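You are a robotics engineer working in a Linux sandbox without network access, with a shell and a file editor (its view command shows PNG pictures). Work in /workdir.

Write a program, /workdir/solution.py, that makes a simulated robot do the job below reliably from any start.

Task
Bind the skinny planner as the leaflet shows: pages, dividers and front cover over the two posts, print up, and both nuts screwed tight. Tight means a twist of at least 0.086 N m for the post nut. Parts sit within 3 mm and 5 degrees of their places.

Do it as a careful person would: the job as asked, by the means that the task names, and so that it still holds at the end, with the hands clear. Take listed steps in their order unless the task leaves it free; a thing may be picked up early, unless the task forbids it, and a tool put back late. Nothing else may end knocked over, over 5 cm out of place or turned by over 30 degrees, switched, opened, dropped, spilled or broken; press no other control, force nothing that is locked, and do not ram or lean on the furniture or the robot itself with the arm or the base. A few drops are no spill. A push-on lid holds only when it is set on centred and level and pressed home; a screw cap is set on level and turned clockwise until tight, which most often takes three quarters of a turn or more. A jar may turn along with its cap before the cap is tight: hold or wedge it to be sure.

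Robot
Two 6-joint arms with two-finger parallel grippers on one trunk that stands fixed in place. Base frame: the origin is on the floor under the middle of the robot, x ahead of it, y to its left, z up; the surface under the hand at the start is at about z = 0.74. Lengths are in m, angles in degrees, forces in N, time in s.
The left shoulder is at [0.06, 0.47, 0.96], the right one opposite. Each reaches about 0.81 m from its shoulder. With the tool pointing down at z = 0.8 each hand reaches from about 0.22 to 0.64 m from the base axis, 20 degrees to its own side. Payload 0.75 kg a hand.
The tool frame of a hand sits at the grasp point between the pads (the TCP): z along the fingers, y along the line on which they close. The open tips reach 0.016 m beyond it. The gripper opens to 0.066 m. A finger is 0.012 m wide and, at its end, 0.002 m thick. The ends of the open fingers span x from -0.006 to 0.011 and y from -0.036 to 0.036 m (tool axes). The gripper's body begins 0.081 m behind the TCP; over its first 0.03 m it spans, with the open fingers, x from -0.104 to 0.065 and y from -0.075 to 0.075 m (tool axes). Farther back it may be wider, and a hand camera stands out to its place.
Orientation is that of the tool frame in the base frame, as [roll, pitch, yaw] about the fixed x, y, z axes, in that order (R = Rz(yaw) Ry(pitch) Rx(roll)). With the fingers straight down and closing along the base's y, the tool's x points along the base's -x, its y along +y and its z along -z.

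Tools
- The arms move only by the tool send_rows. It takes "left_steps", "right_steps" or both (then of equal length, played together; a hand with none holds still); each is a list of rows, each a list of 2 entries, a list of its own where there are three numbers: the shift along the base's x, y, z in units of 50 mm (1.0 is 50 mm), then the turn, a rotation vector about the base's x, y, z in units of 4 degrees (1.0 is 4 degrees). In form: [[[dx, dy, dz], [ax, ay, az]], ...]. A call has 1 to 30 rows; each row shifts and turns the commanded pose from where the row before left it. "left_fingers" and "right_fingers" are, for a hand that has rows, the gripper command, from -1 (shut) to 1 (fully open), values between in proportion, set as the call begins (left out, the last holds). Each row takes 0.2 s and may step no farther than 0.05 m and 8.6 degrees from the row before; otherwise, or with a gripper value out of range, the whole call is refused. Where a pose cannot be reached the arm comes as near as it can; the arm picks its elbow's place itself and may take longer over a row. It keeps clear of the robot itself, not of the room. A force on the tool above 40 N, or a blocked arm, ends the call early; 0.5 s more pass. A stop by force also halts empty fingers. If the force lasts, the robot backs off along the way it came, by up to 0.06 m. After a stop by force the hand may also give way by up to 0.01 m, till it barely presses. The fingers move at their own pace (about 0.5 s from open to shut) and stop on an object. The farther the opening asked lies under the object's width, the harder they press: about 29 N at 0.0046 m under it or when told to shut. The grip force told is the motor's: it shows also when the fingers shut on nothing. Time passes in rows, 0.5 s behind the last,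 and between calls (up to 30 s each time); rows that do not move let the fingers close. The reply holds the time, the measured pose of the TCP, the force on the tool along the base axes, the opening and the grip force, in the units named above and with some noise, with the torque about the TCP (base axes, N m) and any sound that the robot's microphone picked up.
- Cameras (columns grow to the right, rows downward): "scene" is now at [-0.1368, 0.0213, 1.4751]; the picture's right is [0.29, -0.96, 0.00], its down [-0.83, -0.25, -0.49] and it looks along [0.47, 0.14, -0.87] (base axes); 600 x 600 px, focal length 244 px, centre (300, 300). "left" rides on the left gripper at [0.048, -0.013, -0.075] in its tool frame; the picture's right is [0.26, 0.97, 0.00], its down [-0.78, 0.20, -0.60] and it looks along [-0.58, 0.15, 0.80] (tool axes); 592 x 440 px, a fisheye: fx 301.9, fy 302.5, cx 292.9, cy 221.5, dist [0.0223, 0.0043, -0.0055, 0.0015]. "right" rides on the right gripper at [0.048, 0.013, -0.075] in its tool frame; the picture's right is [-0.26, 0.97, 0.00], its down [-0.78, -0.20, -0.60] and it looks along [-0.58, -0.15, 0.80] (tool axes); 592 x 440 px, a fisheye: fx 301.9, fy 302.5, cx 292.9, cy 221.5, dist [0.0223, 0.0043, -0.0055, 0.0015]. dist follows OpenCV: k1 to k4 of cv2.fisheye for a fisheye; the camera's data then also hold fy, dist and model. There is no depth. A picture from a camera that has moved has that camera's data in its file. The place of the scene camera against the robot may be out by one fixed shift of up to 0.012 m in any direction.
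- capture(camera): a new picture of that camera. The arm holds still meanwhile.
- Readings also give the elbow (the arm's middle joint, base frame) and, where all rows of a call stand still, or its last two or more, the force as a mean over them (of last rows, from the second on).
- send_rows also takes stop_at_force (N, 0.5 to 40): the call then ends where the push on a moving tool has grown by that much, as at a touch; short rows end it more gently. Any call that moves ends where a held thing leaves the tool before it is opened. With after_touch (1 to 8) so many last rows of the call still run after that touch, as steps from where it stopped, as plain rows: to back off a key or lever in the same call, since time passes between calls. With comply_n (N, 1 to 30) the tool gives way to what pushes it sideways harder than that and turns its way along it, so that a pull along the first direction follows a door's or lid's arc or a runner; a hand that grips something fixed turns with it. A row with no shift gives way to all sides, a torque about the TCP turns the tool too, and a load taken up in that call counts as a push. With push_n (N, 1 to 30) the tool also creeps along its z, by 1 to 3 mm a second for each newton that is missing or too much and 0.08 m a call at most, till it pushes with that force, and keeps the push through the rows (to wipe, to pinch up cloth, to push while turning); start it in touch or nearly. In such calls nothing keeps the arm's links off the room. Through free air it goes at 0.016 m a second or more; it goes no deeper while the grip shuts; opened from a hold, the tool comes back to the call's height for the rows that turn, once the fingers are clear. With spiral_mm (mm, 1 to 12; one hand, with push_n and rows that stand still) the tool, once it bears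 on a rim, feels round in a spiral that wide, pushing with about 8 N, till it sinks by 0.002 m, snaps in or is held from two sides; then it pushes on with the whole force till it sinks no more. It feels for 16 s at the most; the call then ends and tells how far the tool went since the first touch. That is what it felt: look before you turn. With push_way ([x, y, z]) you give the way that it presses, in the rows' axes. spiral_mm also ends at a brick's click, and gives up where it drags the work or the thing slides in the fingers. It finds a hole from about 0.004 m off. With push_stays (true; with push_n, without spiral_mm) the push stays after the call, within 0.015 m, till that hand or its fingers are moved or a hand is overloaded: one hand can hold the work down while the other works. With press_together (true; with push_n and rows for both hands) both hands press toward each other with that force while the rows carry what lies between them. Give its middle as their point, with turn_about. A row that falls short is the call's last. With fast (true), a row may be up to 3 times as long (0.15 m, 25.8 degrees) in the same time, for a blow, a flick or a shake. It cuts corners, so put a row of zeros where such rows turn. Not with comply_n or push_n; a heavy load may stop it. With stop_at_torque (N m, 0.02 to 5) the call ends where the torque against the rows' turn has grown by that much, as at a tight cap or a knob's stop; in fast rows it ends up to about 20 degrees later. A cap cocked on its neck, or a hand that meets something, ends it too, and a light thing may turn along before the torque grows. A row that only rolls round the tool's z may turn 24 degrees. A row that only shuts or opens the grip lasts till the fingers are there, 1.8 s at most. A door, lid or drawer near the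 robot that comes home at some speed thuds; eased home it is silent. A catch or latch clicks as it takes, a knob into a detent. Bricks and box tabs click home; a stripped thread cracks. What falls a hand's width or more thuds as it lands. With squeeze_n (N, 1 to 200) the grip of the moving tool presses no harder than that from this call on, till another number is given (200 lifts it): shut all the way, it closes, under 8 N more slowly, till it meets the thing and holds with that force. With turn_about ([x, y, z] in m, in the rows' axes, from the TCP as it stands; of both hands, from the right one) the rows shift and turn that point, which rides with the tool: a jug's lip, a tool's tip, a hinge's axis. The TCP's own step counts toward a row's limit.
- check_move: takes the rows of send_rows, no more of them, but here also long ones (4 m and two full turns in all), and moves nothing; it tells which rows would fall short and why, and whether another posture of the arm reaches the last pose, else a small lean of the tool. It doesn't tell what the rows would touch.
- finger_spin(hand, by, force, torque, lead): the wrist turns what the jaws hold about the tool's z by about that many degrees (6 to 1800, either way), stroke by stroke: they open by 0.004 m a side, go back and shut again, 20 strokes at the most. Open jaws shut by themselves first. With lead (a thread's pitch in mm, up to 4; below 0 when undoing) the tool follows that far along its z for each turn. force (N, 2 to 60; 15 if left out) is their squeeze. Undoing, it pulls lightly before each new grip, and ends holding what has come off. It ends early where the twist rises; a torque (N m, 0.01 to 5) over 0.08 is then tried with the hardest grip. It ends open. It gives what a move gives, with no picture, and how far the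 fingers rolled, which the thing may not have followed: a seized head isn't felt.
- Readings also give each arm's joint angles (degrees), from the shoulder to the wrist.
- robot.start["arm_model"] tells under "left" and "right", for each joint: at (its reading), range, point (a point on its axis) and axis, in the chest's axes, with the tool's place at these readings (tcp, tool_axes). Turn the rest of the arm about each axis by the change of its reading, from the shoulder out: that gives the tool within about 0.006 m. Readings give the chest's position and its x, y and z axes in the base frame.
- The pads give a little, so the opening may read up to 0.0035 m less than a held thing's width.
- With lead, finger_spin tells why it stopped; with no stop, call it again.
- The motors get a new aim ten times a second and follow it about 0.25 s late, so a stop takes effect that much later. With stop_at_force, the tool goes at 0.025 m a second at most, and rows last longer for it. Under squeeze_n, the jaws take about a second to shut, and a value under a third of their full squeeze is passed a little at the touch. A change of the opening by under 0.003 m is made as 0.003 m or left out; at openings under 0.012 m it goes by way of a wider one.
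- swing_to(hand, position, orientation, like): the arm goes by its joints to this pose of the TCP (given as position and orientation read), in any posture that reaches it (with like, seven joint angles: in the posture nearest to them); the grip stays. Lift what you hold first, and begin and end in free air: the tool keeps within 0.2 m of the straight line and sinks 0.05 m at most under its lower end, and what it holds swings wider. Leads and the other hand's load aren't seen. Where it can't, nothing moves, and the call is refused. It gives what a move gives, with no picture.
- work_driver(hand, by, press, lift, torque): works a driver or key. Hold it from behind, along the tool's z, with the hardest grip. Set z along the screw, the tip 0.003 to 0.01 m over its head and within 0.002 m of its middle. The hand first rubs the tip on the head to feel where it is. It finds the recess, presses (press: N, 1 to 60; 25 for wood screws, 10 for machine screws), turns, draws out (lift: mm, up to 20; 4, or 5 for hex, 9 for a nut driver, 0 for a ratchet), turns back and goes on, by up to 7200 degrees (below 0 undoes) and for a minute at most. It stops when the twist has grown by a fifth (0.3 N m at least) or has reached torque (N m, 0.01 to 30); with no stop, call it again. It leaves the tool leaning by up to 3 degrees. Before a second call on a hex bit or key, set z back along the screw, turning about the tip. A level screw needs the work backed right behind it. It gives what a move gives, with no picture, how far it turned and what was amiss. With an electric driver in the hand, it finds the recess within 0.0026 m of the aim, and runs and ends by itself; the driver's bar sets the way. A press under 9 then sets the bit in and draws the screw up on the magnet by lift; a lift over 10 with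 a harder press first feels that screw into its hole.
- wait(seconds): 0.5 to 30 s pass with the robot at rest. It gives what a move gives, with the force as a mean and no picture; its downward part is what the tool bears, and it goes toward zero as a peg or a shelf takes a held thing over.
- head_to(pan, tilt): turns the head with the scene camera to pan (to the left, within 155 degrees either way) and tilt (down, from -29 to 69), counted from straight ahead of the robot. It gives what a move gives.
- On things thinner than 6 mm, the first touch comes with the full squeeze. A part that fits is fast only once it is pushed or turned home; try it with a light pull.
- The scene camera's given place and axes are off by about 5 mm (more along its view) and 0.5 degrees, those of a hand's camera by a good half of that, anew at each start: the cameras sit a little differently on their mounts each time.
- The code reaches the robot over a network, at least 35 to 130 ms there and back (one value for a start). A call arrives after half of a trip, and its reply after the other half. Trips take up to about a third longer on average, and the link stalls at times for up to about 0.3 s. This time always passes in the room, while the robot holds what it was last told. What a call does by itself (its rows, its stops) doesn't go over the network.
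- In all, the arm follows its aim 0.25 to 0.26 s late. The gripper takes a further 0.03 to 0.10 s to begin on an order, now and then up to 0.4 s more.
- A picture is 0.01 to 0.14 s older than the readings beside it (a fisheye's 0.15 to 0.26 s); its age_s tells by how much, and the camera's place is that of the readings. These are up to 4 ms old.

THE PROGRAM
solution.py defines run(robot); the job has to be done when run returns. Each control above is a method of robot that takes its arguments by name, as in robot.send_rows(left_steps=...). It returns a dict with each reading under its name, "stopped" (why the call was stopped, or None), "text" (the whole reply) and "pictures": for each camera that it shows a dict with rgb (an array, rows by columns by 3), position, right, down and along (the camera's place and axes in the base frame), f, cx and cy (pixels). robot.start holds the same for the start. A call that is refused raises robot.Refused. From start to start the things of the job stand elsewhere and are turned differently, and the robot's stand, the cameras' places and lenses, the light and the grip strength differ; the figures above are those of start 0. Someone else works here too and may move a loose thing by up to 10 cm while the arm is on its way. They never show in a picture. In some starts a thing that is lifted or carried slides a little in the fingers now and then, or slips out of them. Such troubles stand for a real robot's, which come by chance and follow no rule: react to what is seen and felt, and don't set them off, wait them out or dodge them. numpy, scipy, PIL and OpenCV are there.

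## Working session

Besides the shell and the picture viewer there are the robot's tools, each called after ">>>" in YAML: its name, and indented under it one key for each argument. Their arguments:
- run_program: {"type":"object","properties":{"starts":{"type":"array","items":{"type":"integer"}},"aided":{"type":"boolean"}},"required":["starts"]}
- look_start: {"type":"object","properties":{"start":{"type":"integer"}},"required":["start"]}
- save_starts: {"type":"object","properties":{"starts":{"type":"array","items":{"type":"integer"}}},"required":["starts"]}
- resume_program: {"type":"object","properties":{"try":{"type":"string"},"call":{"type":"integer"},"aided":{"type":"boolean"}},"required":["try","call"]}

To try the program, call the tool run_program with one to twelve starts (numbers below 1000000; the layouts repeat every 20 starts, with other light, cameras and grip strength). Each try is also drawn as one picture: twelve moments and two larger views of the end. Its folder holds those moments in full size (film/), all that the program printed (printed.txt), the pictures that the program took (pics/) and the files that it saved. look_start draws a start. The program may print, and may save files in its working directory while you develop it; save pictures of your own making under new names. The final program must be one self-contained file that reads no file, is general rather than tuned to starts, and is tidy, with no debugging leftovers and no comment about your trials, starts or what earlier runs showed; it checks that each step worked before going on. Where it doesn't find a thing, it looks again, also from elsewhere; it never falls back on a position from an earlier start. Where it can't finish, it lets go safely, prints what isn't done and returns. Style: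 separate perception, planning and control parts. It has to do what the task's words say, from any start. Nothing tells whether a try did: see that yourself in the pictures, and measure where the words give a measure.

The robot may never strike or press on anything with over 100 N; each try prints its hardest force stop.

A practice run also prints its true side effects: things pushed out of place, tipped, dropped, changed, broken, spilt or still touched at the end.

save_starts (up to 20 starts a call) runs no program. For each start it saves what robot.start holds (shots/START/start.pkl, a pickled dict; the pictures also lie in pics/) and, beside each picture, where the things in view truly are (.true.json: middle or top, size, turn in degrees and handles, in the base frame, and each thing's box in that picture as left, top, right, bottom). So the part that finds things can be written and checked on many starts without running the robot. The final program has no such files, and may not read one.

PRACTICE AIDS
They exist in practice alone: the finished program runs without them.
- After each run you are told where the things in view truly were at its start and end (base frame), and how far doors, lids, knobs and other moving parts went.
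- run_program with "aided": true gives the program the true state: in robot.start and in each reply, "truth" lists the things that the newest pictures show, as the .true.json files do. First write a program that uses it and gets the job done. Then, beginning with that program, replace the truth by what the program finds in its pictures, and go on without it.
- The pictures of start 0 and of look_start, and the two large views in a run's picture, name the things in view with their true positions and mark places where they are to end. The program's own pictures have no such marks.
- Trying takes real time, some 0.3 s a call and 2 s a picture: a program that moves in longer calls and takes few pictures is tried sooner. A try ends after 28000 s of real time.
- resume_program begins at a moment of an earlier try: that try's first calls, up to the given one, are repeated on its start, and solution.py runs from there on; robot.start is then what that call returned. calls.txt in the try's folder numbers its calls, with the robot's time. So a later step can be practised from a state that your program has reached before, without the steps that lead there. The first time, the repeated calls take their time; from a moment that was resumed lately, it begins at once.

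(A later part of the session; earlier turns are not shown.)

```bash
cd /workdir && cat src/i_find.py src/j_task.py
```

```text
# ======================================================================================
# Control: finding things with both arms
# ======================================================================================

class Crew:
    """The two arms, of which one works while the other is parked, and what they have seen."""
    OVERVIEW_Z = 1.02
    CALIBRATION_VIEWS = [(0, 0, 0.84, 0), (0.02, 0.03, 0.812, 70), (0.02, -0.03, 0.812, -70), (0.03, 0, 0.812, 0)]

    def __init__(self, robot):
        self.robot = robot
        self.arms = [Arm(robot, hand) for hand in ("left", "right")]
        self.at_work = list(self.arms)
        self.arm = None
        self.bench = Bench()

    def park(self, but=None):
        for arm in [arm for arm in self.at_work if arm is not but]:
            arm.travel(flat_pose(0.27, 0.85 * arm.chain.shoulder[1, 3], 0.97, 0) @ DOWN)
            self.at_work.remove(arm)

    def use(self, arm):
        self.park(but=arm)
        self.arm, self.at_work = arm, [arm]
        return arm

    def look_from_above(self, x, y, z):
        """A picture by the nearer arm with its hand above that point; None if that's out of reach."""
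        view = flat_pose(max(x, 0.26), y, z, 0) @ DOWN
        arm = min(self.arms, key=lambda arm: apart(view, arm.chain.shoulder))
        if strain(arm.model, view) == np.inf or not self.use(arm).accepts(lifted(arm.tool), view):
            return None
        arm.travel(view)
        return arm.look(learn_mount=not arm.model.landmarks)

    def overview(self, centre):
        return self.look_from_above(centre[0, 3] - 0.085, centre[1, 3], self.OVERVIEW_Z)

    def spot(self, picture, part, area, enough=PLAUSIBLE):
        z = self.bench.usual_height(part)
        if part is NUT:
            return [place for place in spot_nuts(picture, z, area) if not self.bench.is_on_sheet(place)]
        return spot_sheets(picture, part, z, area, enough)

    def survey(self, centre):
        """Notes the sheets, the tray and the nuts that lie round a place."""
        picture, bench, area = self.overview(centre), self.bench, area_round(centre, 0.24)
        if picture is None:
            return
        for part in LEAFLET_ORDER:
            bench.places[part] = bench.places[part] or self.spot(picture, part, area, SURE)[:1]
        sheets = [place for part in LEAFLET_ORDER for place in bench.places[part] if apart(place, centre) < 0.2]
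        tray = spot_tray(picture, sheets)
        if tray is not None:
            bench.trays = [other for other in bench.trays if apart(other, tray) > 0.2] + [tray]
        nuts = bench.places[NUT]
        nuts += [place for place in self.spot(picture, NUT, area) if all(apart(place, nut) > 0.03 for nut in nuts)][:1]

    def whereabouts(self, part):
        """Yields places where the part may be: the known ones, then what ever new overviews show."""
        known = self.bench.places[part]
        while known:
            yield known.pop(0)
        self.park()
        scene = Picture(self.robot.capture(camera="scene")["pictures"]["scene"])
        sweep = [shift(x, y) for x, y in product((0.34, 0.46), (0.25, 0.0, 0.5, -0.25, 0.7))]
        for centre in self.spot(scene, part, WORK_AREA)[:2] + sweep:
            picture = self.overview(centre)
            if picture is not None:
                yield from self.spot(picture, part, area_round(centre, 0.2))[:2]

    def measure(self, picture, part, guess):
        """The pose of a part near the guess in a close picture; or None.

        A sheet that lies level where it should is a landmark for the arm as well.
        """
        bench, arm = self.bench, self.arm
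        if part is NUT:
            for place in sight_nuts(picture, guess, 0.11):
                if all(apart(place, post) > 10 * MM for post in bench.posts()):
                    z = bench.ground(place[None, :3, 3])[0] + NUT.thickness
                    return seen_at_height(picture, place, z) if abs(z - place[2, 3]) < 5 * MM else place
            return None
        fit, z = sight_sheet(picture, part, guess), bench.usual_height(part)
        if fit is None:
            return None
        if not arm.model.landmarks or tilt_of(fit.place) > 1.5 * DEG or abs(fit.place[2, 3] - z) > 3 * MM:
            return fit.place
        landmark = Landmark(levelled(fit.place, z), z)
        arm.model.learn(landmark, arm.angles, fit)
        picture.pose = arm.model.camera(arm.angles)
        return landmark.place

    def inspect(self, part, guess):
        picture = self.look_from_above(guess[0, 3] + 0.01, guess[1, 3], 0.84)
        return None if picture is None else self.measure(picture, part, guess)

    def find(self, part):
        for guess in self.whereabouts(part):
            place = self.inspect(part, guess)
            if place is not None:
                self.bench.places[part] = [levelled(place, self.bench.usual_height(part))]
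                return self.bench.places[part][0]
        raise Setback(f"the {part.name} can't be found")

    def calibrate(self, part):
        """Learns the errors of the arm next to a sheet from several views of it, and gives that arm."""
        place = self.find(part)
        arm, landmark = self.arm, Landmark(place, place[2, 3])
        for x, y, z, yaw in self.CALIBRATION_VIEWS:
            view = at_height(shift(x, y) @ flat_pose(*landmark.place[:3, 3], yaw * DEG), z) @ DOWN
            if strain(arm.model, view) < np.inf and arm.accepts(view):
                arm.travel(view)
                fit = sight_sheet(arm.look(learn_mount=True), part, landmark.place)
                if fit is not None:
                    arm.model.learn(landmark, arm.angles, fit)
        self.bench.places[part] = [landmark.place]
        if len(landmark.sightings) < 2 or arm.model.worst_miss(landmark) > 1.5 * MM:
            arm.model.forget(landmark)
            raise Setback(f"the views of the {part.name} don't agree")
        return arm
# ======================================================================================
# Control: the job
# ======================================================================================

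@dataclass
class Load:
    """A part in the hand, with the tool's pose in its frame and the place that it came from."""
    part: Part
    grip: np.ndarray
    origin: np.ndarray


class Binder(Crew):
    """Does the job step by step. Each step checks its result and raises Setback if it's amiss."""
    ATTEMPTS = 8
    SHEET_SQUEEZE, FULL_SQUEEZE = 15, 200
    SNUG, TIGHT = 0.06, 0.09

    def __init__(self, robot):
        super().__init__(robot)
        self.builder = None
        self.load = None
        self.nuts_set, self.nuts_tight = set(), set()

    # ---- Taking and putting down

    def choose_leg(self, part, place, goal):
        arms = [arm for arm in self.arms if arm.model.landmarks]
        for leg in plan_route(self.bench, self.builder, arms, part, place, goal):
            start, end = (spot @ grip_at(part, leg.hold, full_depth(part)) for spot in (leg.start, leg.end))
            if self.use(leg.arm).accepts(lifted(start), start, lifted(start), lifted(end), end):
                return leg
        return None

    def approach(self, part, goal):
        """Brings a hand above the part, ready for the next leg of its way; gives that leg and the picture."""
        for place in self.whereabouts(part):
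            for is_measured in (False, True, True, True):
                leg = self.choose_leg(part, place, goal)
                if leg is None:
                    place = None if is_measured else self.inspect(part, place)
                else:
                    leg.arm.travel(leg.start @ grip_at(part, leg.hold, full_depth(part)))
                    picture = leg.arm.look()
                    place = self.measure(picture, part, leg.start)
                    if place is not None and is_near(place, leg.start, 10 * MM, 5 * DEG):
                        leg.start = place
                        return leg, picture
                if place is None:
                    break
        raise Setback(f"the {part.name} can't be found or reached")

    def pick(self, part, leg):
        """Takes the part. Where the ground leaves little room, the fingertips come down on it."""
        arm, place = self.arm, leg.start
        depth = free_depth(self.bench, part, place, leg.hold)
        touches = depth < 4 * MM
        grip = grip_at(part, leg.hold, depth + 2 * MM * touches)
        goal = place @ grip
        self.load = Load(part, grip, place)
        arm.grip(opening_for(part))
        arm.move(place @ shift(z=14 * MM) @ grip, pace=8 * MM)
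        if part is NUT:
            arm.settle(arm.angles_for(goal), lambda: is_near(arm.tool, goal, 1.3 * MM))
        else:
            arm.move(goal, pace=3 * MM, rest=1, trust=0.0)
        if not is_near(arm.tool, goal, 5 * MM):
            raise Setback(f"the fingers didn't get down round the {part.name}")
        grip[[0, 2], 3] = (inverse(place) @ arm.tool)[[0, 2], 3]
        arm.grip(0, squeeze_n=self.FULL_SQUEEZE if part is NUT else self.SHEET_SQUEEZE)
        if not arm.holds(part):
            raise Setback(f"the fingers didn't close on the {part.name}")
        arm.rise()

    def look_with_load(self):
        """Measures how the load sits in the fingers, and gives the picture with the load masked."""
        arm, load = self.arm, self.load
        picture = arm.look()
        fit = sight_held(picture, load.part, arm.tool @ inverse(load.grip)) if arm.holds(load.part) else None
        if fit is None:
            raise Setback(f"the {load.part.name} isn't in the fingers as it was taken")
        load.grip = inverse(fit.place) @ arm.tool
        hide_part(picture, load.part, fit.place)
        return picture

    def let_go(self):
        self.arm.grip(self.arm.opening + 20 * MM)
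        self.load = None
        self.arm.rise()
        self.arm.grip(FULL_OPENING)

    def lower_and_let_go(self, place, gap):
        """Lets the load go `gap` above its place, or higher where the fingertips need the room."""
        part, goal = self.load.part, place @ self.load.grip
        rise = max(gap, 0.5 * MM - self.bench.headroom(goal, part))
        self.arm.move(shift(z=rise) @ goal, pace=3 * MM, rest=2, trust=0.0)
        self.bench.places[part].insert(0, place)
        self.let_go()

    def put_down(self, place):
        self.arm.move(shift(z=14 * MM) @ place @ self.load.grip, pace=8 * MM)
        self.lower_and_let_go(place, 1 * MM)

    def fetch(self, part, goal):
        """Gets the part into the builder's hand, by way of a relay where it's out of that arm's reach.

        Tells whether it did; it doesn't for a sheet that turns out to be on the posts already.
        """
        for _ in range(4):
            leg, picture = self.approach(part, goal)
            if part is not NUT and self.note_if_bound(picture, part, leg.start):
                return False
            self.pick(part, leg)
            if leg.is_last:
                return True
            self.arm.travel(leg.end @ self.load.grip)
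            self.look_with_load()
            self.put_down(leg.end)
        raise Setback(f"the {part.name} doesn't get nearer to the planner")

    def recover(self):
        """Frees the hand: a part that it still holds goes back, a lost one is expected under it."""
        arm, load, bench = self.arm, self.load, self.bench
        if load is not None:
            below = bench.landing(load.part, arm.tool @ inverse(load.grip))
            if arm.holds(load.part):
                spots = [bench.resting_pose(load.part, load.origin), *bench.relay_spots(load.part)]
                spots = (spot for spot in spots if spot is not None and strain(arm.model, spot @ load.grip) < np.inf)
                spot = next(spots, below)
                arm.travel(spot @ load.grip)
                return self.put_down(spot)
            bench.places[load.part].insert(0, below)
        if arm is not None and (load is not None or arm.opening < FULL_OPENING - 3 * MM):
            self.let_go()

    # ---- The sheets

    def sight_planner(self, picture):
        """Measures the planner anew, and tells whether it's still about where it was."""
        bench = self.bench
        known = bench.places[bench.top].pop()
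        place = self.measure(picture, bench.top, known)
        if place is None:
            raise Setback("the planner isn't where it was")
        bench.places[bench.top] = [levelled(place)]
        return is_near(place, known, 12 * MM, 6 * DEG)

    def post_frame(self, picture, posts):
        """The planner's frame at the height of the posts' ends, with these posts where the picture shows them."""
        frame = shift(z=POST_TOP_Z - self.bench.stack_z) @ self.bench.planner
        fit = sight_posts(picture, frame, posts)
        return levelled(fit.place) if fit.support > 0.5 else frame

    def note_if_bound(self, picture, part, place):
        """Tells whether the sheet lies flat on the others with both posts in its holes, and notes it."""
        seat = at_height(self.bench.planner, self.bench.stack_z + part.thickness)
        if not is_near(place, seat, 20 * MM, 20 * DEG) or abs((place - seat)[2, 3]) > 2 * MM or tilt_of(place) > 2 * DEG:
            return False
        if sight_posts(picture, levelled(place, (POST_TOP_Z + (place - seat)[2, 3])), POSTS).support < 0.3:
            return False
        self.bench.bind(part, place)
        return True

    def thread_sheet(self):
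        """Brings the held sheet's holes over the posts and lets it down; gives its place on the planner."""
        arm, load, bench = self.arm, self.load, self.bench
        holes = POSTS - [0, 0, load.part.thickness]
        for _ in range(4):
            above = at_height(bench.planner, POST_TOP_Z + load.part.thickness)
            views = [above @ shift(y=side) @ load.grip for side in (-55 * MM, 80 * MM)]
            arm.travel(min(views, key=lambda view: strain(arm.model, view) // 1))
            picture = self.look_with_load()
            if not self.sight_planner(picture):
                continue
            frame = self.post_frame(picture, POSTS)
            above = frame @ shift(z=load.part.thickness)
            arm.set_on(above @ load.grip, carry(inverse(load.grip), holes))
            self.look_with_load()
            if carry(arm.tool @ inverse(load.grip), holes)[:, 2].max() < frame[2, 3] - 2.5 * MM:
                seat = at_height(above, bench.planner[2, 3] + load.part.thickness)
                return self.lower_and_let_go(seat, 2.5 * MM)
        raise Setback(f"the {load.part.name} didn't go onto the posts")

    def bind_sheet(self, part):
        bench = self.bench
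        if not bench.places[bench.top]:
            self.find(bench.top)
        if not self.fetch(part, at_height(bench.planner, POST_TOP_Z + part.thickness)):
            return
        self.thread_sheet()
        picture = self.arm.look()
        place = self.measure(picture, part, bench.places[part][0])
        if place is None or not self.note_if_bound(picture, part, place):
            raise Setback(f"the {part.name} doesn't lie flat on the planner")

    # ---- The nuts

    def set_nut(self, post):
        """Sets the held nut on a post; gives the tool's pose with the nut at the thread's start."""
        arm, load, bench = self.arm, self.load, self.bench
        for _ in range(4):
            goal = nut_goal(arm.model, bench.posts()[post]) @ load.grip
            arm.travel(shift(z=30 * MM) @ goal @ shift(x=-15 * MM))
            picture = self.look_with_load()
            if not self.sight_planner(picture):
                continue
            end = self.post_frame(picture, POSTS[[post]]) @ shift(*POSTS[post])
            goal = at_height(nut_goal(arm.model, end), end[2, 3] + NUT.thickness) @ load.grip
            arm.set_on(goal, carry(inverse(load.grip), [[0, 0, -NUT.thickness]]))
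            if (arm.tool - goal)[2, 3] < -1.8 * MM:
                self.load = None
                self.nuts_set.add(post)
                return pose(goal[:3, :3], [*arm.tool[:2, 3], goal[2, 3] - 4 * MM])
        raise Setback("the nut didn't go onto its post")

    def nut_on(self, post):
        """Looks at a post; gives the pose of the nut on it, or None."""
        arm, bench = self.use(self.builder), self.bench
        for _ in range(3):
            goal = nut_goal(arm.model, bench.posts()[post])
            arm.travel(goal @ grip_at(NUT, np.eye(4), full_depth(NUT)))
            picture = arm.look()
            if self.sight_planner(picture):
                break
        goal = at_height(nut_goal(arm.model, bench.posts()[post]), bench.stack_z + NUT.thickness)
        places = [seen_at_height(picture, place, goal[2, 3]) for place in sight_nuts(picture, goal, 5 * MM)]
        return next((place for place in places if apart(place, goal) < 4 * MM), None)

    def take_hold_of_nut(self, angles, force):
        """Closes the fingers on the nut and presses on it, so that the planner won't turn along."""
        arm = self.arm
        aim = angles + arm.bias
        arm.send([aim] * 2 + [aim + arm.pressing(force)] * 3, **arm.fingers(0), squeeze_n=self.FULL_SQUEEZE)
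        if not arm.holds(NUT):
            raise Setback("the fingers didn't close on the nut on its post")
        return arm.reply.get(arm.hand + "_mean force", arm.reply[arm.hand + "_wrist_force"])[2]

    def turn_nut(self, by, step, torque):
        """Turns clockwise till the twist has grown by `torque`; gives the angle and whether it has."""
        arm = self.arm
        start, count = arm.angles[5], int(np.ceil(by / step))
        aims = [arm.aim - Arm.WRIST * by * min(row / count, 1) for row in range(1, count + 3)]
        if not arm.send(aims, stop_at_torque=torque) and "torque" not in str(arm.reply["stopped"]):
            raise Setback(f"the turning of the nut was cut short ({arm.reply['stopped']})")
        return start - arm.angles[5], bool(arm.reply["stopped"])

    def wind_back(self, held, angles):
        """Eases off the nut at the angles `held`, opens, and turns the wrist back to `angles`."""
        arm = self.arm
        ahead = Arm.WRIST * (arm.angles - angles)
        arm.send([held + arm.bias + Arm.WRIST * (arm.angles - held)])
        shares = np.linspace(1, 0, int(abs(ahead[5]) / (22.5 * DEG)) + 3)
        arm.send([arm.aim] + [angles + arm.bias + share * ahead for share in shares], **arm.fingers(25 * MM))
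        arm.bias += 0.3 * (angles - arm.angles) * (1 - Arm.WRIST)

    def screw_down(self, tool):
        """Turns the nut stroke by stroke, slowly near the thread's end, till it bears the full twist."""
        arm = self.arm
        angles = arm.angles_for(tool)
        regrip = arm.angles_for(at_height(tool, self.bench.stack_z + 4 * MM + TIP_DEPTH))
        quick_turns_left, force, tests, is_snug = (THREAD_TURNS - 0.75) * 2 * np.pi, 10.0, 0, False
        for _ in range(24):
            extra = (4 + tests) * is_snug
            felt = self.take_hold_of_nut(angles, force + extra)
            force = np.clip(force + 0.6 * (11 + extra - felt), 5, 18)
            if is_snug:
                stroke = 24 * DEG, 4 * DEG, self.TIGHT
            elif quick_turns_left > 20 * DEG:
                stroke = min(270 * DEG, quick_turns_left), 22.5 * DEG, self.TIGHT
            else:
                stroke = 120 * DEG, 5 * DEG, self.SNUG
            turned, stopped = self.turn_nut(*stroke)
            quick_turns_left -= turned
            tests += is_snug
            self.wind_back(angles, regrip)
            if is_snug and (stopped or tests == 3):
                return stopped
            angles, is_snug = regrip, stopped
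        return False

    def fit_nut(self, post):
        bench = self.bench
        if not bench.places[bench.top]:
            self.find(bench.top)
        place = self.nut_on(post) if post in self.nuts_set else None
        if place is None:
            self.nuts_tight.discard(post)
            self.fetch(NUT, nut_goal(self.builder.model, bench.posts()[post]))
            tool = self.set_nut(post)
        elif post in self.nuts_tight:
            return
        else:
            tool = place @ grip_at(NUT, np.eye(4), 6 * MM)
            self.arm.grip(opening_for(NUT))
            self.arm.move(shift(z=14 * MM) @ tool, pace=8 * MM)
            self.arm.settle(self.arm.angles_for(tool), lambda: is_near(self.arm.tool, tool, 1.3 * MM))
        if self.screw_down(tool):
            self.nuts_tight.add(post)
        self.let_go()
        if self.nut_on(post) is None or post not in self.nuts_tight:
            raise Setback("the nut doesn't sit tight on its post")

    # ---- The whole job

    def prepare(self):
        """Gets to know the arms and the table. The arm next to the back cover builds the planner."""
        self.builder = self.builder or self.calibrate(BACK_COVER)
        for part in LEAFLET_ORDER:
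            if not self.bench.places[part]:
                self.persist(self.calibrate, part)
                self.survey(self.bench.places[part][0])

    def persist(self, step, *arguments):
        for _ in range(self.ATTEMPTS):
            try:
                self.recover()
                return step(*arguments)
            except (Setback, self.robot.Refused) as setback:
                print(f"Setback: {setback}.")
        raise Setback("too many setbacks in one step")

    def withdraw(self):
        self.recover()
        self.park()

    def undone(self):
        sheets = [f"the {part.name} not bound" for part in LEAFLET_ORDER if part not in self.bench.bound]
        return sheets + [f"nut {post + 1} not tight" for post in range(len(POSTS)) if post not in self.nuts_tight]


def run(robot):
    binder = Binder(robot)
    steps = [(binder.prepare,)] + [(binder.bind_sheet, part) for part in LEAFLET_ORDER]
    steps += [(binder.fit_nut, post) for post in range(len(POSTS))]
    for stage in (steps, [(binder.withdraw,)]):
        try:
            for step in stage:
                binder.persist(*step)
        except Setback as setback:
            print(f"Giving up: {setback}.")
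    undone = binder.undone()
    print("Not done: " + ", ".join(undone) + "." if undone else "The planner is bound and both nuts are tight.")
```

```bash
cd /workdir && cat dev/trace.py dev/load.py dev/build.py dev/mont.py dev/tv.sh dev/t_drop.py dev/t_plan.py dev/lay.py; ls; ls runs 2>/dev/null | tail -30
```

```text
import pickle as _pickle, time as _time, traceback as _tb
np.set_printoptions(precision=1,suppress=True,linewidth=220)
class _Abort(BaseException): pass
_CAP_T,_CAP_S=1000,7
_S={'setbacks':0,'t':0.,'pic':0,'depth':0,'call':0,'truth':[]}
_out=None
def _log(*a):
    _out.write('%6.1f c%-4d p%-3d '%(_S['t'],_S['call'],_S['pic'])+'  '*_S['depth']+' '.join(str(x) for x in a)+'\n'); _out.flush()
def _sh(x):
    if isinstance(x,np.ndarray) and x.shape==(4,4):
        if x[2,2]<0: return 'T'+_sh(x@DOWN)
        return '<%.1f %.1f %.1f|%.1f %.1f %.1f>'%(*(x[:3,3]*1e3),*Rotation.from_matrix(x[:3,:3]).as_euler('xyz',degrees=True))
    if isinstance(x,Part): return x.name
    if isinstance(x,Arm): return x.hand
    if isinstance(x,Fit): return 'fit %.2f %s'%(x.support,_sh(x.place))
    if isinstance(x,Leg): return 'leg %.1f %s hold%s %s->%s %s'%(x.cost,x.arm.hand,_sh(x.hold),_sh(x.start),_sh(x.end),'last' if x.is_last else 'relay')
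    if isinstance(x,(list,tuple)): return '['+', '.join(_sh(y) for y in x)+']'
    if isinstance(x,(float,np.floating)): return '%.4g'%x
    if isinstance(x,(Picture,Binder,np.ndarray,Landmark)) or callable(x): return '.'
    return str(x)
def _wrap(owner,name,enter=False,extra=None):
    f=owner[name] if isinstance(owner,dict) else getattr(owner,name)
    def g(*a,**k):
        args=' '.join(s for s in map(_sh,a) if s!='.')
        if enter: _log('>',name,args)
        _S['depth']+=enter; t=_time.process_time()
        try: r=f(*a,**k)
        except Exception as e: _S['depth']-=enter; _log('!',name,type(e).__name__,e); raise
        _S['depth']-=enter; t=_time.process_time()-t
        if not enter or r is not None or extra: _log('=',name,'' if enter else args,'->',_sh(r),extra(*a) if extra else '','(%.0fs cpu)'%t if t>2 and not enter else '')
        return r
    if isinstance(owner,dict): owner[name]=g
    else: setattr(owner,name,g)
def _st(b,*a):
    A=b.arm; r=A.reply
    return 'tool%s w%.1f F%s'%(_sh(A.tool),A.opening*1e3,r[A.hand+'_wrist_force'])+(' grip'+_sh(b.load.grip) if b.load else '')
for _n in ('sight_sheet','sight_held','sight_posts','sight_nuts','spot_sheets','spot_nuts','spot_tray'): _wrap(globals(),_n)
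_wrap(globals(),'fit_mount')
for _n in ('bind_sheet','fit_nut','survey','find','thread_sheet','set_nut','nut_on','screw_down','put_down'): _wrap(Binder,_n,True)
_wrap(Binder,'calibrate',True,lambda b,p:'err %s mount %s miss %.2f'%(b.arm.model.errors[:12]/DEG,b.arm.model.errors[12:15]*1e3,b.arm.model.worst_miss(b.arm.model.landmarks[-1])*1e3))
for _n in ('pick','look_with_load','lower_and_let_go'): _wrap(Binder,_n,False,_st)
for _n in ('choose_leg','note_if_bound','measure'): _wrap(Binder,_n)
_wrap(Binder,'take_hold_of_nut',False,_st); _wrap(Binder,'turn_nut',False,lambda b,*a:'Tz %.2f'%b.arm.reply[b.arm.hand+'_wrist_torque'][2])
_wrap(Arm,'set_on',False,lambda A,goal,p:'err %s'%(difference(A.tool,goal)*[1e3,1e3,1e3,57,57,57]))
_wrap(Arm,'settle')
_print=print
def print(*a):
    if a and str(a[0]).startswith('Setback'): _S['setbacks']+=1
    _log('PRINT',*a); _print(*a)
class Recorder:
    def __init__(s,robot):
        s._r=robot; s.start=robot.start; s.Refused=robot.Refused; s._f=open('log.pkl','wb'); s._put('start',{},robot.start)
    def _put(s,name,k,r):
        if isinstance(r,dict) and name!='start' and r.get('pictures'):
            r=dict(r,pictures={c:{k_:v for k_,v in p.items() if k_!='rgb'} for c,p in r['pictures'].items()})
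        _pickle.dump((name,k,r),s._f); s._f.flush()
    def __getattr__(s,name):
        def call(**k):
            _S['call']+=1
            if _S['t']>_CAP_T or _S['setbacks']>_CAP_S: raise _Abort('cap')
            try: r=getattr(s._r,name)(**k)
            except s.Refused as e: s._put(name,k,'Refused '+str(e)); _log('REFUSED',name,e); raise
            s._put(name,k,r); _S['t']=r.get('time',_S['t']); _S['pic']+=name=='capture'
            odd=[l for l in r['text'].split('\n') if not l.startswith(('left','right','chest','head','time','truth','taken','every row'))]
            if odd and 'torque grew' not in odd[0]: _log('NOTE',name,' / '.join(odd)[:260])
            return r
        return call
_run=run
def run(robot):
    global _out
    _out=open('trace.txt','w')
    try: _run(Recorder(robot))
    except _Abort: _log('ABORTED by dev cap'); print('ABORTED by dev cap')
    except Exception: _log(_tb.format_exc()); raise
    _log('end cpu %.0f'%_time.process_time())
import json,glob,pickle,sys,os
for _f in sorted(glob.glob('/workdir/src/*.py')): exec(compile(open(_f).read(),_f,'exec'))
from scipy.optimize import least_squares
np.set_printoptions(precision=2,suppress=True,linewidth=200)
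def load(p):
    d=json.load(open(p.replace('.png','.json'))); d['rgb']=cv2.imread(p)[:,:,::-1].copy(); return Picture(d)
def toolT(r,h): return pose(Rotation.from_euler('xyz',r[h+'_orientation'],degrees=True).as_matrix(),r[h+'_position'])
def show(T): return '%s %s'%(np.round(T[:3,3]*1e3,1),np.round(Rotation.from_matrix(T[:3,:3]).as_euler('xyz',degrees=True),2))
def overlay(pic,T,M,im=None,k=2,col=(255,0,0)):
    if im is None: im=cv2.resize(pic.image.clip(0,255).astype(np.uint8),None,fx=k,fy=k,interpolation=cv2.INTER_CUBIC)
    for u in pic.project(carry(T,edge_points(M,T))): cv2.circle(im,tuple(np.round((u+.5)*k-.5).astype(int)),0,col,2)
    return im
def tile(ims,cols,out='/workdir/m.png'):
    h=max(i.shape[0] for i in ims); w=max(i.shape[1] for i in ims)
    W=np.zeros((h*((len(ims)+cols-1)//cols),w*cols,3),np.uint8)
    for k,i in enumerate(ims): W[(k//cols)*h:(k//cols)*h+i.shape[0],(k%cols)*w:(k%cols)*w+i.shape[1]]=i.clip(0,255)
    cv2.imwrite(out,W[:,:,::-1])
def rect(pic,T,xr,yr,res,z=0):
    X,Y=np.meshgrid(np.arange(xr[0],xr[1],res),np.arange(yr[1],yr[0],-res))
    return pic.sample(pic.project(carry(T,np.stack([X,Y,np.full_like(X,z)],-1)))).clip(0,255).astype(np.uint8)
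def readlog(run):
    out=[]
    with open(f'/workdir/runs/{run}/log.pkl','rb') as f:
        while True:
            try: out.append(pickle.load(f))
            except EOFError: return out
NAMES={'back cover':'back cover','note pages':'note page block','teal divider':'teal tab divider','week pages':'week page block','orange divider':'orange tab divider','month pages':'month page block','front cover':'striped front cover'}
def truth(s,cam='scene'): return json.load(open(f'/workdir/shots/{s}/pics/000_{cam}.true.json'))['things']
def start(s): return pickle.load(open(f'/workdir/shots/{s}/start.pkl','rb'))
def true_place(T,part):
    t=[t for t in T if t['name']==NAMES[part.name]]
    return flat_pose(*t[0]['centre'][:2],t[0]['foot_top_z'][0]+part.thickness,(t[0]['yaw']+90)*DEG) if t else None
def all_truth(s):
    T=[]
    for c in ('scene','left','right'):
        for t in truth(s,c):
            if not any(u['name']==t['name'] and np.hypot(*np.subtract(u['centre'],t['centre'])[:2])<.02 for u in T): T.append(t)
    return T
def told_mount(cam):
    s=1 if cam=='left' else -1
    return pose(nearest_rotation(np.array([[.26*s,.97,0],[-.78,.2*s,-.6],[-.58,.15*s,.8]]).T),[.048,-.013*s,-.075])
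def captures(run):
    """(p index, camera, file, truth, opening, call)"""
    sys.path.insert(0,'/workdir/dev'); import mont
    L=readlog(run); P=mont.pics(run); p=0; w={'left':.066,'right':.066}; out=[]
    for i,(n,k,r) in enumerate(L):
        if isinstance(r,dict):
            for h in w: w[h]=r.get(h+'_grip_width',w[h])
        if n=='capture':
            p+=1; out.append((p,k['camera'],P[p],r.get('truth',[]),w.get(k['camera']),i))
    return out
def load_hand(f,cam,w):
    pic=load(f)
    if cam!='scene': hide_fingers(pic,told_mount(cam),w)
    g=load(os.path.dirname(f)+f'/000_{cam}.png'); pic.image*=white_balance(g).astype(np.float32)
    return pic
import sys,glob
s='\n\n'.join(open(f).read().strip('\n')+'\n' for f in sorted(glob.glob('/workdir/src/*.py')))
for f in sys.argv[1:]: s+='\n\n'+open(f).read()
open('/workdir/solution.py','w').write(s); compile(s,'solution.py','exec'); print(len(s.splitlines()),'lines')
"""mont.py RUN cols scale p p p  (p = capture count column of trace.txt)"""
import sys,glob,os
from PIL import Image, ImageDraw
def pics(run):
    d=run if os.path.isdir(run) else '/workdir/runs/'+run
    fs=sorted(glob.glob(d+'/pics/*.png'),key=lambda f:int(os.path.basename(f).split('_')[0]))
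    return [None]+[f for f in fs if not os.path.basename(f).startswith('000_')]
def mont(files,out='m.png',cols=3,scale=1.0,crop=None,labels=None):
    ims=[Image.open(f).convert('RGB') for f in files]
    if crop: ims=[i.crop(crop) for i in ims]
    w,h=max(i.width for i in ims),max(i.height for i in ims); w=int(w*scale);h=int(h*scale)
    W=Image.new('RGB',(cols*w,((len(ims)+cols-1)//cols)*h))
    for k,(i,f) in enumerate(zip(ims,labels or files)):
        i=i.resize((int(i.width*scale),int(i.height*scale)),Image.LANCZOS); ImageDraw.Draw(i).text((3,3),f.split('/')[-1],fill=(255,255,0))
        W.paste(i,((k%cols)*w,(k//cols)*h))
    W.save(out)
if __name__=='__main__':
    if os.path.exists('/workdir/m.png'): os.remove('/workdir/m.png')
    P=pics(sys.argv[1]); cols=int(sys.argv[2]); sc=float(sys.argv[3])
    mont([P[int(n)] for n in sys.argv[4:]],'/workdir/m.png',cols,sc,labels=['p'+n for n in sys.argv[4:]])
#!/bin/bash
# tv.sh RUN from to : compact trace view
sed -n "${2:-1},${3:-9999}p" /workdir/runs/$1/trace.txt | sed -e 's/ F\[[^]]*\]//; s/ c[0-9]* */ /; s/|0\.0 0\.0 /|/g; s/|-0\.0 -*0\.0 /|/g; s/|0\.0 -0\.0 /|/g; s/ -> None//; s/  */ /g; s/hold<0.0 0.0 0.0|0.0>/hold0/' | cut -c1-${4:-200}
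exec(open('/workdir/dev/load.py').read())
import time
run,name=sys.argv[1:3]; part=[p for p in [BACK_COVER]+LEAFLET_ORDER if p.name.startswith(name)][0]
C=captures(run)
for p in map(int,sys.argv[3:]):
    _,cam,f,T,w,c=C[p-1]; pic=load_hand(f,cam,w); tt=[(t['centre'],t['yaw']+90,t['tilt']) for t in T if t['name']==NAMES[part.name]]
    t0=time.time()
    if pic.pose[2,3]>1: r=[show(q) for q in spot_sheets(pic,part,.763,area_round(pic.pose,.3) if cam!='scene' else WORK_AREA,PLAUSIBLE,True)]
    else:
        fit=sight_sheet(pic,part,flat_pose(*pic.pose[:2,3],.756,0)); r=fit and (round(fit.support,2),show(fit.place))
    print(p,cam,tt,r,'%.1fs'%(time.time()-t0))
exec(open('/workdir/dev/load.py').read())
import time
class A:
    def __init__(s,st,h):
        s.hand=h; chest=pose(nearest_rotation(np.array(st["chest axes"]).T), st["chest position"]); s.chain=Chain(st['arm_model'][h],chest); s.model=ArmModel(s.chain,np.eye(4))
for s in map(int,sys.argv[1:]):
    st=start(s); T=all_truth(s); L,R=A(st,'left'),A(st,'right'); b=Bench()
    for p in [BACK_COVER]+LEAFLET_ORDER: b.places[p]=[true_place(T,p)]
    b.trays=[at_height(b.places[p][0]@inverse(TRAY_SLOTS[1]),.75) for p in (LEAFLET_ORDER[0],LEAFLET_ORDER[5])]
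    b.places[NUT]=sorted([flat_pose(*t['centre'][:2],.756,0) for t in T if 'nut' in t['name']],key=lambda p:-p[1,3])
    o='%2d'%s; t=time.time()
    for k,p in enumerate(LEAFLET_ORDER+[NUT,NUT]):
        P=b.places[p].pop(0); goal=at_height(b.planner,POST_TOP_Z+p.thickness) if p is not NUT else nut_goal(L.model,b.posts()[k-6])
        o+=' |'
        for _ in range(3):
            leg=next(plan_route(b,L,[L,R],p,P,goal),None)
            if leg is None: o+=' NONE'; break
            lean=np.degrees(np.arctan2(leg.hold[0,2],leg.hold[2,2]))
            o+=' %s%.1f'%(leg.arm.hand[0],leg.cost)+('/%d'%round(lean) if abs(lean)>1 else '')+('F' if leg.hold[1,1]<0 else '')+('s' if abs(leg.hold[0,3])>.01 else '')
            if leg.is_last: break
            P=leg.end; l=inverse(min(b.trays,key=lambda t:apart(t,P)))@P; o+='@%d,%d,%d'%(round(l[0,3]*1e3),round(l[1,3]*1e3),round(yaw_of(l)/DEG) if p is not NUT else 0)
        if p is not NUT: b.bind(p,goal)
    print(o,'%.0fs'%(time.time()-t),flush=True)
exec(open('/workdir/dev/load.py').read())
for s in range(20):
    T=all_truth(s); o='%2d '%s
    def f(t): return '(%3d,%4d,%4d)'%(t['centre'][0]*1e3,t['centre'][1]*1e3,t['yaw'])
    for nm in ('back cover','page tray','cover tray'):
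        t=[t for t in T if t['name']==nm]; o+=nm[:5]+(f(t[0]) if t else '-')+' '
    o+=' nuts '+' '.join('(%d,%d)'%(t['centre'][0]*1e3,t['centre'][1]*1e3) for t in T if 'nut' in t['name'])
    ps=[(true_place(T,p),p.name) for p in LEAFLET_ORDER]
    o+=' '+' '.join('%s%d/%d'%(n[0],P[1,3]*1e3,yaw_of(P)/DEG) for P,n in sorted(ps,key=lambda x:-x[0][1,3]))
    print(o)
print([ (t['name'],t['size']) for t in all_truth(0)])
dev
layouts.txt
m.png
old
pics
runs
shots
solution.py
src
start0
002_start8
003_start0
004_start4
005_start4
006_start9
007_start9
008_start8
009_start8
010_start8
011_start8
012_start8
013_start8
014_start28
014_start8
015_start28
015_start48
015_start68
015_start8
016_start0
017_start100
017_start103
017_start110
017_start117
```

View /workdir/start0/pics/000_scene.png

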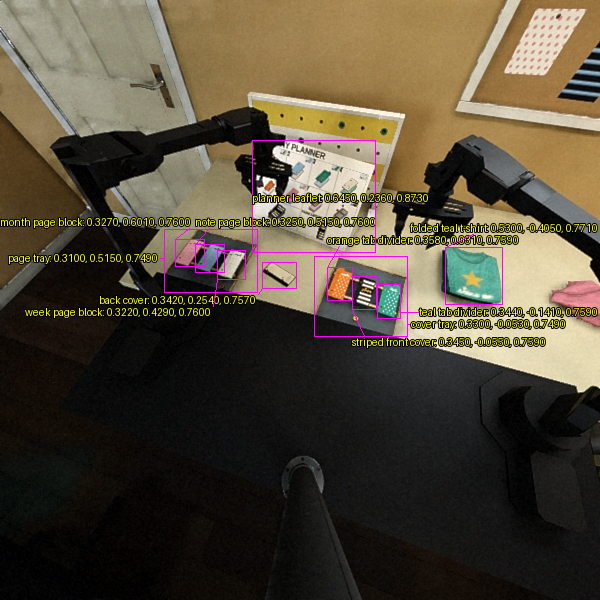

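```bash
cd /workdir && python dev/lay.py; ls runs/017_start110; dev/tv.sh 017_start110 1 9999 170 | tail -90
```

```text
 0 back (342, 254, -20) page (310, 515, -92) cover(330, -53, -95)  nuts (227,422) (241,-46) m601/-2 n515/-2 w429/-2 o31/-5 f-55/-5 t-141/-5
 1 back (439, 240, 125) page (372, 573, -97) cover(360, -38, -87)  nuts (286,523) (287,-33) m657/-7 n571/-7 w486/-7 o49/3 f-37/3 t-123/3
 2 back (419, 195,-165) page (311, 486, -88) cover(345, -58, -93)  nuts (241,453) (255,-53) m573/2 n487/2 w401/2 o26/-3 f-59/-3 t-145/-3
 3 back (391, 192,-122) page - cover(380, -80, -82)  nuts (294,419) (291,-93) m576/-1 n490/-1 w404/-1 o8/8 f-78/8 t-163/8
 4 back (448, 162,-100) page (382, 430, -88) cover(369,-126, -83)  nuts (282,386) (279,-137) m516/2 n430/2 w344/2 o-39/7 f-125/7 t-210/7
 5 back (461, 265,  32) page (425, 489, -90) cover(413, -64, -95)  nuts (335,489) (324,-57) m575/0 n489/0 w403/0 o20/-5 f-65/-5 t-151/-5
 6 back (334, 305, -89) page (337, 597, -82) cover(337, -18, -88)  nuts (249,570) (264,-38) m684/8 n599/8 w514/8 o68/2 f-18/2 t-104/2
 7 back (446, 244,-100) page (395, 509, -87) cover(373,  31, -95)  nuts (313,419) (283,39) m595/3 n509/3 w424/3 o114/-5 f29/-5 t-57/-5
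 8 back (350, 260, -73) page (338, 491, -89) cover(335, -10, -94)  nuts (252,397) (246,-3) m577/1 n491/1 w405/1 o74/-4 f-11/-4 t-97/-4
 9 back (380, 185,-117) page (376, 454, -90) cover(390, -21, -90)  nuts (271,420) (300,-20) m540/0 n454/0 w368/0 o65/0 f-21/0 t-107/0
10 back (379, 146, 172) page - cover(391,-174, -83)  nuts (310,418) (302,-185) m536/8 n451/8 w366/8 o-86/7 f-172/7 t-257/7
11 back (309, 190,  97) page - cover(327,-128, -95)  nuts (277,339) (238,-120) m531/3 n445/3 w359/3 o-44/-5 f-129/-5 t-215/-5
12 back (406, 178, -63) page (362, 410, -91) cover(399, -89, -93)  nuts (290,400) (309,-84) m496/-1 n410/-1 w324/-1 o-4/-3 f-89/-3 t-176/-3
13 back (404, 140,-134) page - cover(382,-108, -87)  nuts (317,379) (293,-113) m494/1 n408/1 w322/1 o-21/3 f-107/3 t-192/3
14 back (301, 241, -95) page (336, 456, -81) cover(345, -93, -84)  nuts (246,371) (255,-101) m543/9 n458/9 w374/9 o-5/6 f-91/6 t-176/6
15 back (367, 223, -94) page (339, 507, -89) cover(345, -48, -91)  nuts (247,426) (241,-66) m593/1 n507/1 w421/1 o38/-1 f-48/-1 t-134/-1
16 back (418, 218,  32) page (398, 446, -96) cover(370, -45, -94)  nuts (300,386) (280,-39) m530/-6 n445/-6 w359/-6 o39/-4 f-46/-4 t-132/-4
17 back (413, 135,  41) page (443, 389, -98) cover(423,-138, -88)  nuts (354,402) (323,-125) m472/-8 n387/-8 w302/-8 o-52/2 f-138/2 t-224/2
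18 back (358, 273, 101) page (329, 524, -95) cover(328,  32, -83)  nuts (251,413) (248,33) m608/-5 n522/-5 w437/-5 o119/7 f33/7 t-51/7
19 back (351, 135, -24) page - cover(405,-104, -92)  nuts (296,519) (315,-101) m584/-10 n500/-10 w415/-10 o-19/-2 f-105/-2 t-191/-2
[('back cover', [0.056, 0.117, 0.035]), ('note page block', [0.056, 0.117, 0.005]), ('teal tab divider', [0.056, 0.128, 0.003]), ('week page block', [0.056, 0.117, 0.005]), ('orange tab divider', [0.056, 0.128, 0.003]), ('month page block', [0.056, 0.117, 0.005]), ('striped front cover', [0.056, 0.117, 0.003]), ('post nut', [0.015, 0.015, 0.01]), ('post nut', [0.015, 0.015, 0.01]), ('planner leaflet', [0.42, 0.193, 0.265]), ('cover tray', [0.26, 0.28, 0.018]), ('page tray', [0.26, 0.28, 0.018]), ('folded teal t-shirt', [0.189, 0.229, 0.021])]
calls.txt
film
film.png
log.pkl
pics
printed.txt
solution.py
trace.txt
1702.7 p208 = sight_nuts <327.2 -55.2 756.0|-60.0> 0.11 -> [] 
1702.7 p208 = measure nut <327.2 -55.2 756.0|-60.0> 
1711.0 p209 = spot_nuts 0.756 [0.26, 0.66, 0.5, 0.9] -> [<346.4 506.0 756.0|0.0>] 
1711.0 p209 = choose_leg nut <346.4 506.0 756.0|0.0> <512.0 115.5 785.0|96.9> (9s cpu)
1723.9 p210 = sight_nuts <346.4 506.0 756.0|0.0> 0.11 -> [] 
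1723.9 p210 = measure nut <346.4 506.0 756.0|0.0> 
1723.9 p210 ! fit_nut Setback the nut can't be found or reached
1723.9 p210 > fit_nut 1
1726.8 p211 = spot_nuts 0.756 [0.12, 0.62, -0.45, 0.85] -> [<458.4 150.0 756.0|0.0>, <279.6 2.4 756.0|0.0>, <542.4 124.8 756.0|0.0>] 
1730.5 p212 = spot_nuts 0.756 [0.2584, 0.6584, -0.05, 0.35] -> [<450.4 138.4 756.0|0.0>, <449.2 342.4 756.0|0.0>, <486.4 104.8 756.0|0.0>, <479.2 89.2 756.0|0.0>, <370.0 
1730.5 p212 = choose_leg nut <449.2 342.4 756.0|0.0> <512.0 115.5 785.0|96.9> (9s cpu)
1742.6 p214 = sight_nuts <449.2 342.4 756.0|0.0> 0.11 -> [] 
1742.6 p214 = measure nut <449.2 342.4 756.0|0.0> 
1742.6 p214 = choose_leg nut <370.0 341.2 756.0|0.0> <512.0 115.5 785.0|96.9> (10s cpu)
1754.8 p216 = sight_nuts <370.0 341.2 756.0|0.0> 0.11 -> [] 
1754.8 p216 = measure nut <370.0 341.2 756.0|0.0> 
1759.4 p217 = spot_nuts 0.756 [0.0796, 0.4796, -0.1976, 0.2024] -> [<455.2 144.4 756.0|0.0>, <278.8 -2.0 756.0|0.0>, <431.2 -58.4 756.0|0.0>, <353.2 -69.2 756.0|0.0>] 
1759.4 p217 = choose_leg nut <278.8 -2.0 756.0|0.0> <512.0 115.5 785.0|96.9> -> leg 0.2 left hold0 <278.8 -2.0 756.0|-60.0>-><512.0 115.5 785.0|96.9> last 
1763.3 p218 = sight_nuts <278.8 -2.0 756.0|-60.0> 0.11 -> [<277.6 -0.1 756.0|-60.0>] 
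1763.3 p218 = measure nut <278.8 -2.0 756.0|-60.0> -> <277.6 -0.1 756.0|-60.0> 
1769.4 p218 REFUSED send_rows row 1 steps farther than a row can; nothing moved
1769.4 p218 ! settle Refused row 1 steps farther than a row can; nothing moved
1769.4 p218 ! pick Refused row 1 steps farther than a row can; nothing moved
1769.4 p218 ! fit_nut Refused row 1 steps farther than a row can; nothing moved
1774.4 p218 > fit_nut 1
1774.4 p218 = choose_leg nut <276.1 0.2 750.0|-59.7> <512.0 115.5 785.0|96.9> -> leg 0.2 left hold0 <276.1 0.2 750.0|-60.0>-><512.0 115.5 785.0|96.9> last 
1776.1 p220 = sight_nuts <276.1 0.2 750.0|-60.0> 0.11 -> [] 
1776.1 p220 = measure nut <276.1 0.2 750.0|-60.0> 
1781.0 p221 = spot_nuts 0.756 [0.12, 0.62, -0.45, 0.85] -> [<458.4 150.0 756.0|0.0>, <279.6 3.6 756.0|0.0>, <542.4 124.8 756.0|0.0>] 
1784.7 p222 = spot_nuts 0.756 [0.2584, 0.6584, -0.05, 0.35] -> [<450.4 138.4 756.0|0.0>, <449.2 342.4 756.0|0.0>, <485.2 106.0 756.0|0.0>, <520.0 115.6 756.0|0.0>, <368.8
1784.7 p222 = choose_leg nut <449.2 342.4 756.0|0.0> <512.0 115.5 785.0|96.9> (9s cpu)
1797.2 p224 = sight_nuts <449.2 342.4 756.0|0.0> 0.11 -> [] 
1797.2 p224 = measure nut <449.2 342.4 756.0|0.0> 
1797.2 p224 = choose_leg nut <368.8 342.4 756.0|0.0> <512.0 115.5 785.0|96.9> (9s cpu)
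1809.0 p225 = sight_nuts <368.8 342.4 756.0|0.0> 0.11 -> [] 
1809.0 p225 = measure nut <368.8 342.4 756.0|0.0> 
1813.4 p227 = spot_nuts 0.756 [0.0796, 0.4796, -0.1964, 0.2036] -> [<455.2 145.6 756.0|0.0>, <278.8 -2.0 756.0|0.0>, <431.2 -58.4 756.0|0.0>, <353.2 -68.0 756.0|0.0>] 
1813.4 p227 = choose_leg nut <278.8 -2.0 756.0|0.0> <512.0 115.5 785.0|96.9> -> leg 0.2 left hold0 <278.8 -2.0 756.0|-60.0>-><512.0 115.5 785.0|96.9> last 
1817.5 p228 = sight_nuts <278.8 -2.0 756.0|-60.0> 0.11 -> [] 
1817.5 p228 = measure nut <278.8 -2.0 756.0|-60.0> 
1829.9 p228 = choose_leg nut <431.2 -58.4 756.0|0.0> <512.0 115.5 785.0|96.9> -> leg 4.1 right hold0 <431.2 -58.4 756.0|0.0>-><302.3 2.7 750.0|60.0> relay (8s cpu)
1834.2 p229 = sight_nuts <431.2 -58.4 756.0|0.0> 0.11 -> [] 
1834.2 p229 = measure nut <431.2 -58.4 756.0|0.0> 
1842.1 p230 = spot_nuts 0.756 [0.14, 0.54, 0.05, 0.45] -> [<369.2 334.4 756.0|0.0>, <352.4 443.6 756.0|0.0>] 
1842.1 p230 = choose_leg nut <369.2 334.4 756.0|0.0> <512.0 115.5 785.0|96.9> (9s cpu)
1854.3 p231 = sight_nuts <369.2 334.4 756.0|0.0> 0.11 -> [] 
1854.3 p231 = measure nut <369.2 334.4 756.0|0.0> 
1854.3 p231 = choose_leg nut <352.4 443.6 756.0|0.0> <512.0 115.5 785.0|96.9> (9s cpu)
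1866.0 p232 = sight_nuts <352.4 443.6 756.0|0.0> 0.11 -> [] 
1866.0 p232 = measure nut <352.4 443.6 756.0|0.0> 
1872.9 p234 = spot_nuts 0.756 [0.14, 0.54, -0.2, 0.2] -> [<288.8 0.4 756.0|0.0>, <491.6 92.8 756.0|0.0>, <503.6 108.4 756.0|0.0>, <362.0 -64.4 756.0|0.0>] 
1877.3 p234 = choose_leg nut <288.8 0.4 756.0|0.0> <512.0 115.5 785.0|96.9> -> leg 0.2 left hold0 <288.8 0.4 756.0|-60.0>-><512.0 115.5 785.0|96.9> last 
1881.8 p235 = sight_nuts <288.8 0.4 756.0|-60.0> 0.11 -> [] 
1881.8 p235 = measure nut <288.8 0.4 756.0|-60.0> 
1881.8 p235 = choose_leg nut <362.0 -64.4 756.0|0.0> <512.0 115.5 785.0|96.9> (11s cpu)
1901.0 p236 = sight_nuts <362.0 -64.4 756.0|0.0> 0.11 -> [] 
1901.0 p236 = measure nut <362.0 -64.4 756.0|0.0> 
1907.3 p238 = spot_nuts 0.756 [0.14, 0.54, 0.3, 0.7] -> [] 
1912.3 p239 = spot_nuts 0.756 [0.14, 0.54, -0.45, -0.05] -> [] 
1918.6 p241 = spot_nuts 0.756 [0.14, 0.54, 0.5, 0.9] -> [<533.6 700.4 756.0|0.0>, <342.8 506.0 756.0|0.0>, <488.0 699.2 756.0|0.0>] 
1918.6 p241 = choose_leg nut <533.6 700.4 756.0|0.0> <512.0 115.5 785.0|96.9> -> leg 0.2 left hold0 <533.6 700.4 756.0|30.0>-><512.0 115.5 785.0|96.9> last 
1923.0 p242 = sight_nuts <533.6 700.4 756.0|30.0> 0.11 -> [] 
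1923.0 p242 = measure nut <533.6 700.4 756.0|30.0> 
1923.0 p242 = choose_leg nut <342.8 506.0 756.0|0.0> <512.0 115.5 785.0|96.9> (11s cpu)
1937.4 p243 = sight_nuts <342.8 506.0 756.0|0.0> 0.11 -> [] 
1937.4 p243 = measure nut <342.8 506.0 756.0|0.0> 
1941.2 p244 = spot_nuts 0.756 [0.26, 0.66, 0.05, 0.45] -> [<449.6 135.2 756.0|0.0>, <478.4 86.0 756.0|0.0>, <354.8 443.6 756.0|0.0>, <484.4 102.8 756.0|0.0>, <448.4 345.2
1941.2 p244 = choose_leg nut <354.8 443.6 756.0|0.0> <512.0 115.5 785.0|96.9> (10s cpu)
1954.8 p246 = sight_nuts <354.8 443.6 756.0|0.0> 0.11 -> [] 
1954.8 p246 = measure nut <354.8 443.6 756.0|0.0> 
1954.8 p246 = choose_leg nut <448.4 345.2 756.0|0.0> <512.0 115.5 785.0|96.9> (10s cpu)
1967.3 p247 = sight_nuts <448.4 345.2 756.0|0.0> 0.11 -> [] 
1967.3 p247 = measure nut <448.4 345.2 756.0|0.0> 
1970.8 p248 = spot_nuts 0.756 [0.26, 0.66, 0.3, 0.7] -> [] 
1976.3 p249 = spot_nuts 0.756 [0.26, 0.66, -0.45, -0.05] -> [<443.6 -56.4 756.0|0.0>, <329.6 -55.2 756.0|0.0>] 
1976.3 p249 = choose_leg nut <443.6 -56.4 756.0|0.0> <512.0 115.5 785.0|96.9> (7s cpu)
1987.1 p251 = sight_nuts <443.6 -56.4 756.0|0.0> 0.11 -> [] 
1987.1 p251 = measure nut <443.6 -56.4 756.0|0.0> 
2001.4 p251 = choose_leg nut <329.6 -55.2 756.0|0.0> <512.0 115.5 785.0|96.9> -> leg 2.8 left hold0 <329.6 -55.2 756.0|-60.0>-><512.0 115.5 785.0|96.9> last (10s cpu)
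2006.4 p252 = sight_nuts <329.6 -55.2 756.0|-60.0> 0.11 -> [] 
2006.4 p252 = measure nut <329.6 -55.2 756.0|-60.0> 
2014.7 p253 = spot_nuts 0.756 [0.26, 0.66, 0.5, 0.9] -> [<416.0 567.2 756.0|0.0>, <424.4 504.8 756.0|0.0>] 
2014.7 p253 = choose_leg nut <416.0 567.2 756.0|0.0> <512.0 115.5 785.0|96.9> (10s cpu)
2027.6 p255 = sight_nuts <416.0 567.2 756.0|0.0> 0.11 -> [] 
2027.6 p255 = measure nut <416.0 567.2 756.0|0.0> 
2027.6 p255 = choose_leg nut <424.4 504.8 756.0|0.0> <512.0 115.5 785.0|96.9> (10s cpu)
2039.7 p256 = sight_nuts <424.4 504.8 756.0|0.0> 0.11 -> [] 
2039.7 p256 = measure nut <424.4 504.8 756.0|0.0> 
2039.7 p256 ! fit_nut Setback the nut can't be found or reached
2042.7 p256 end cpu 483
```

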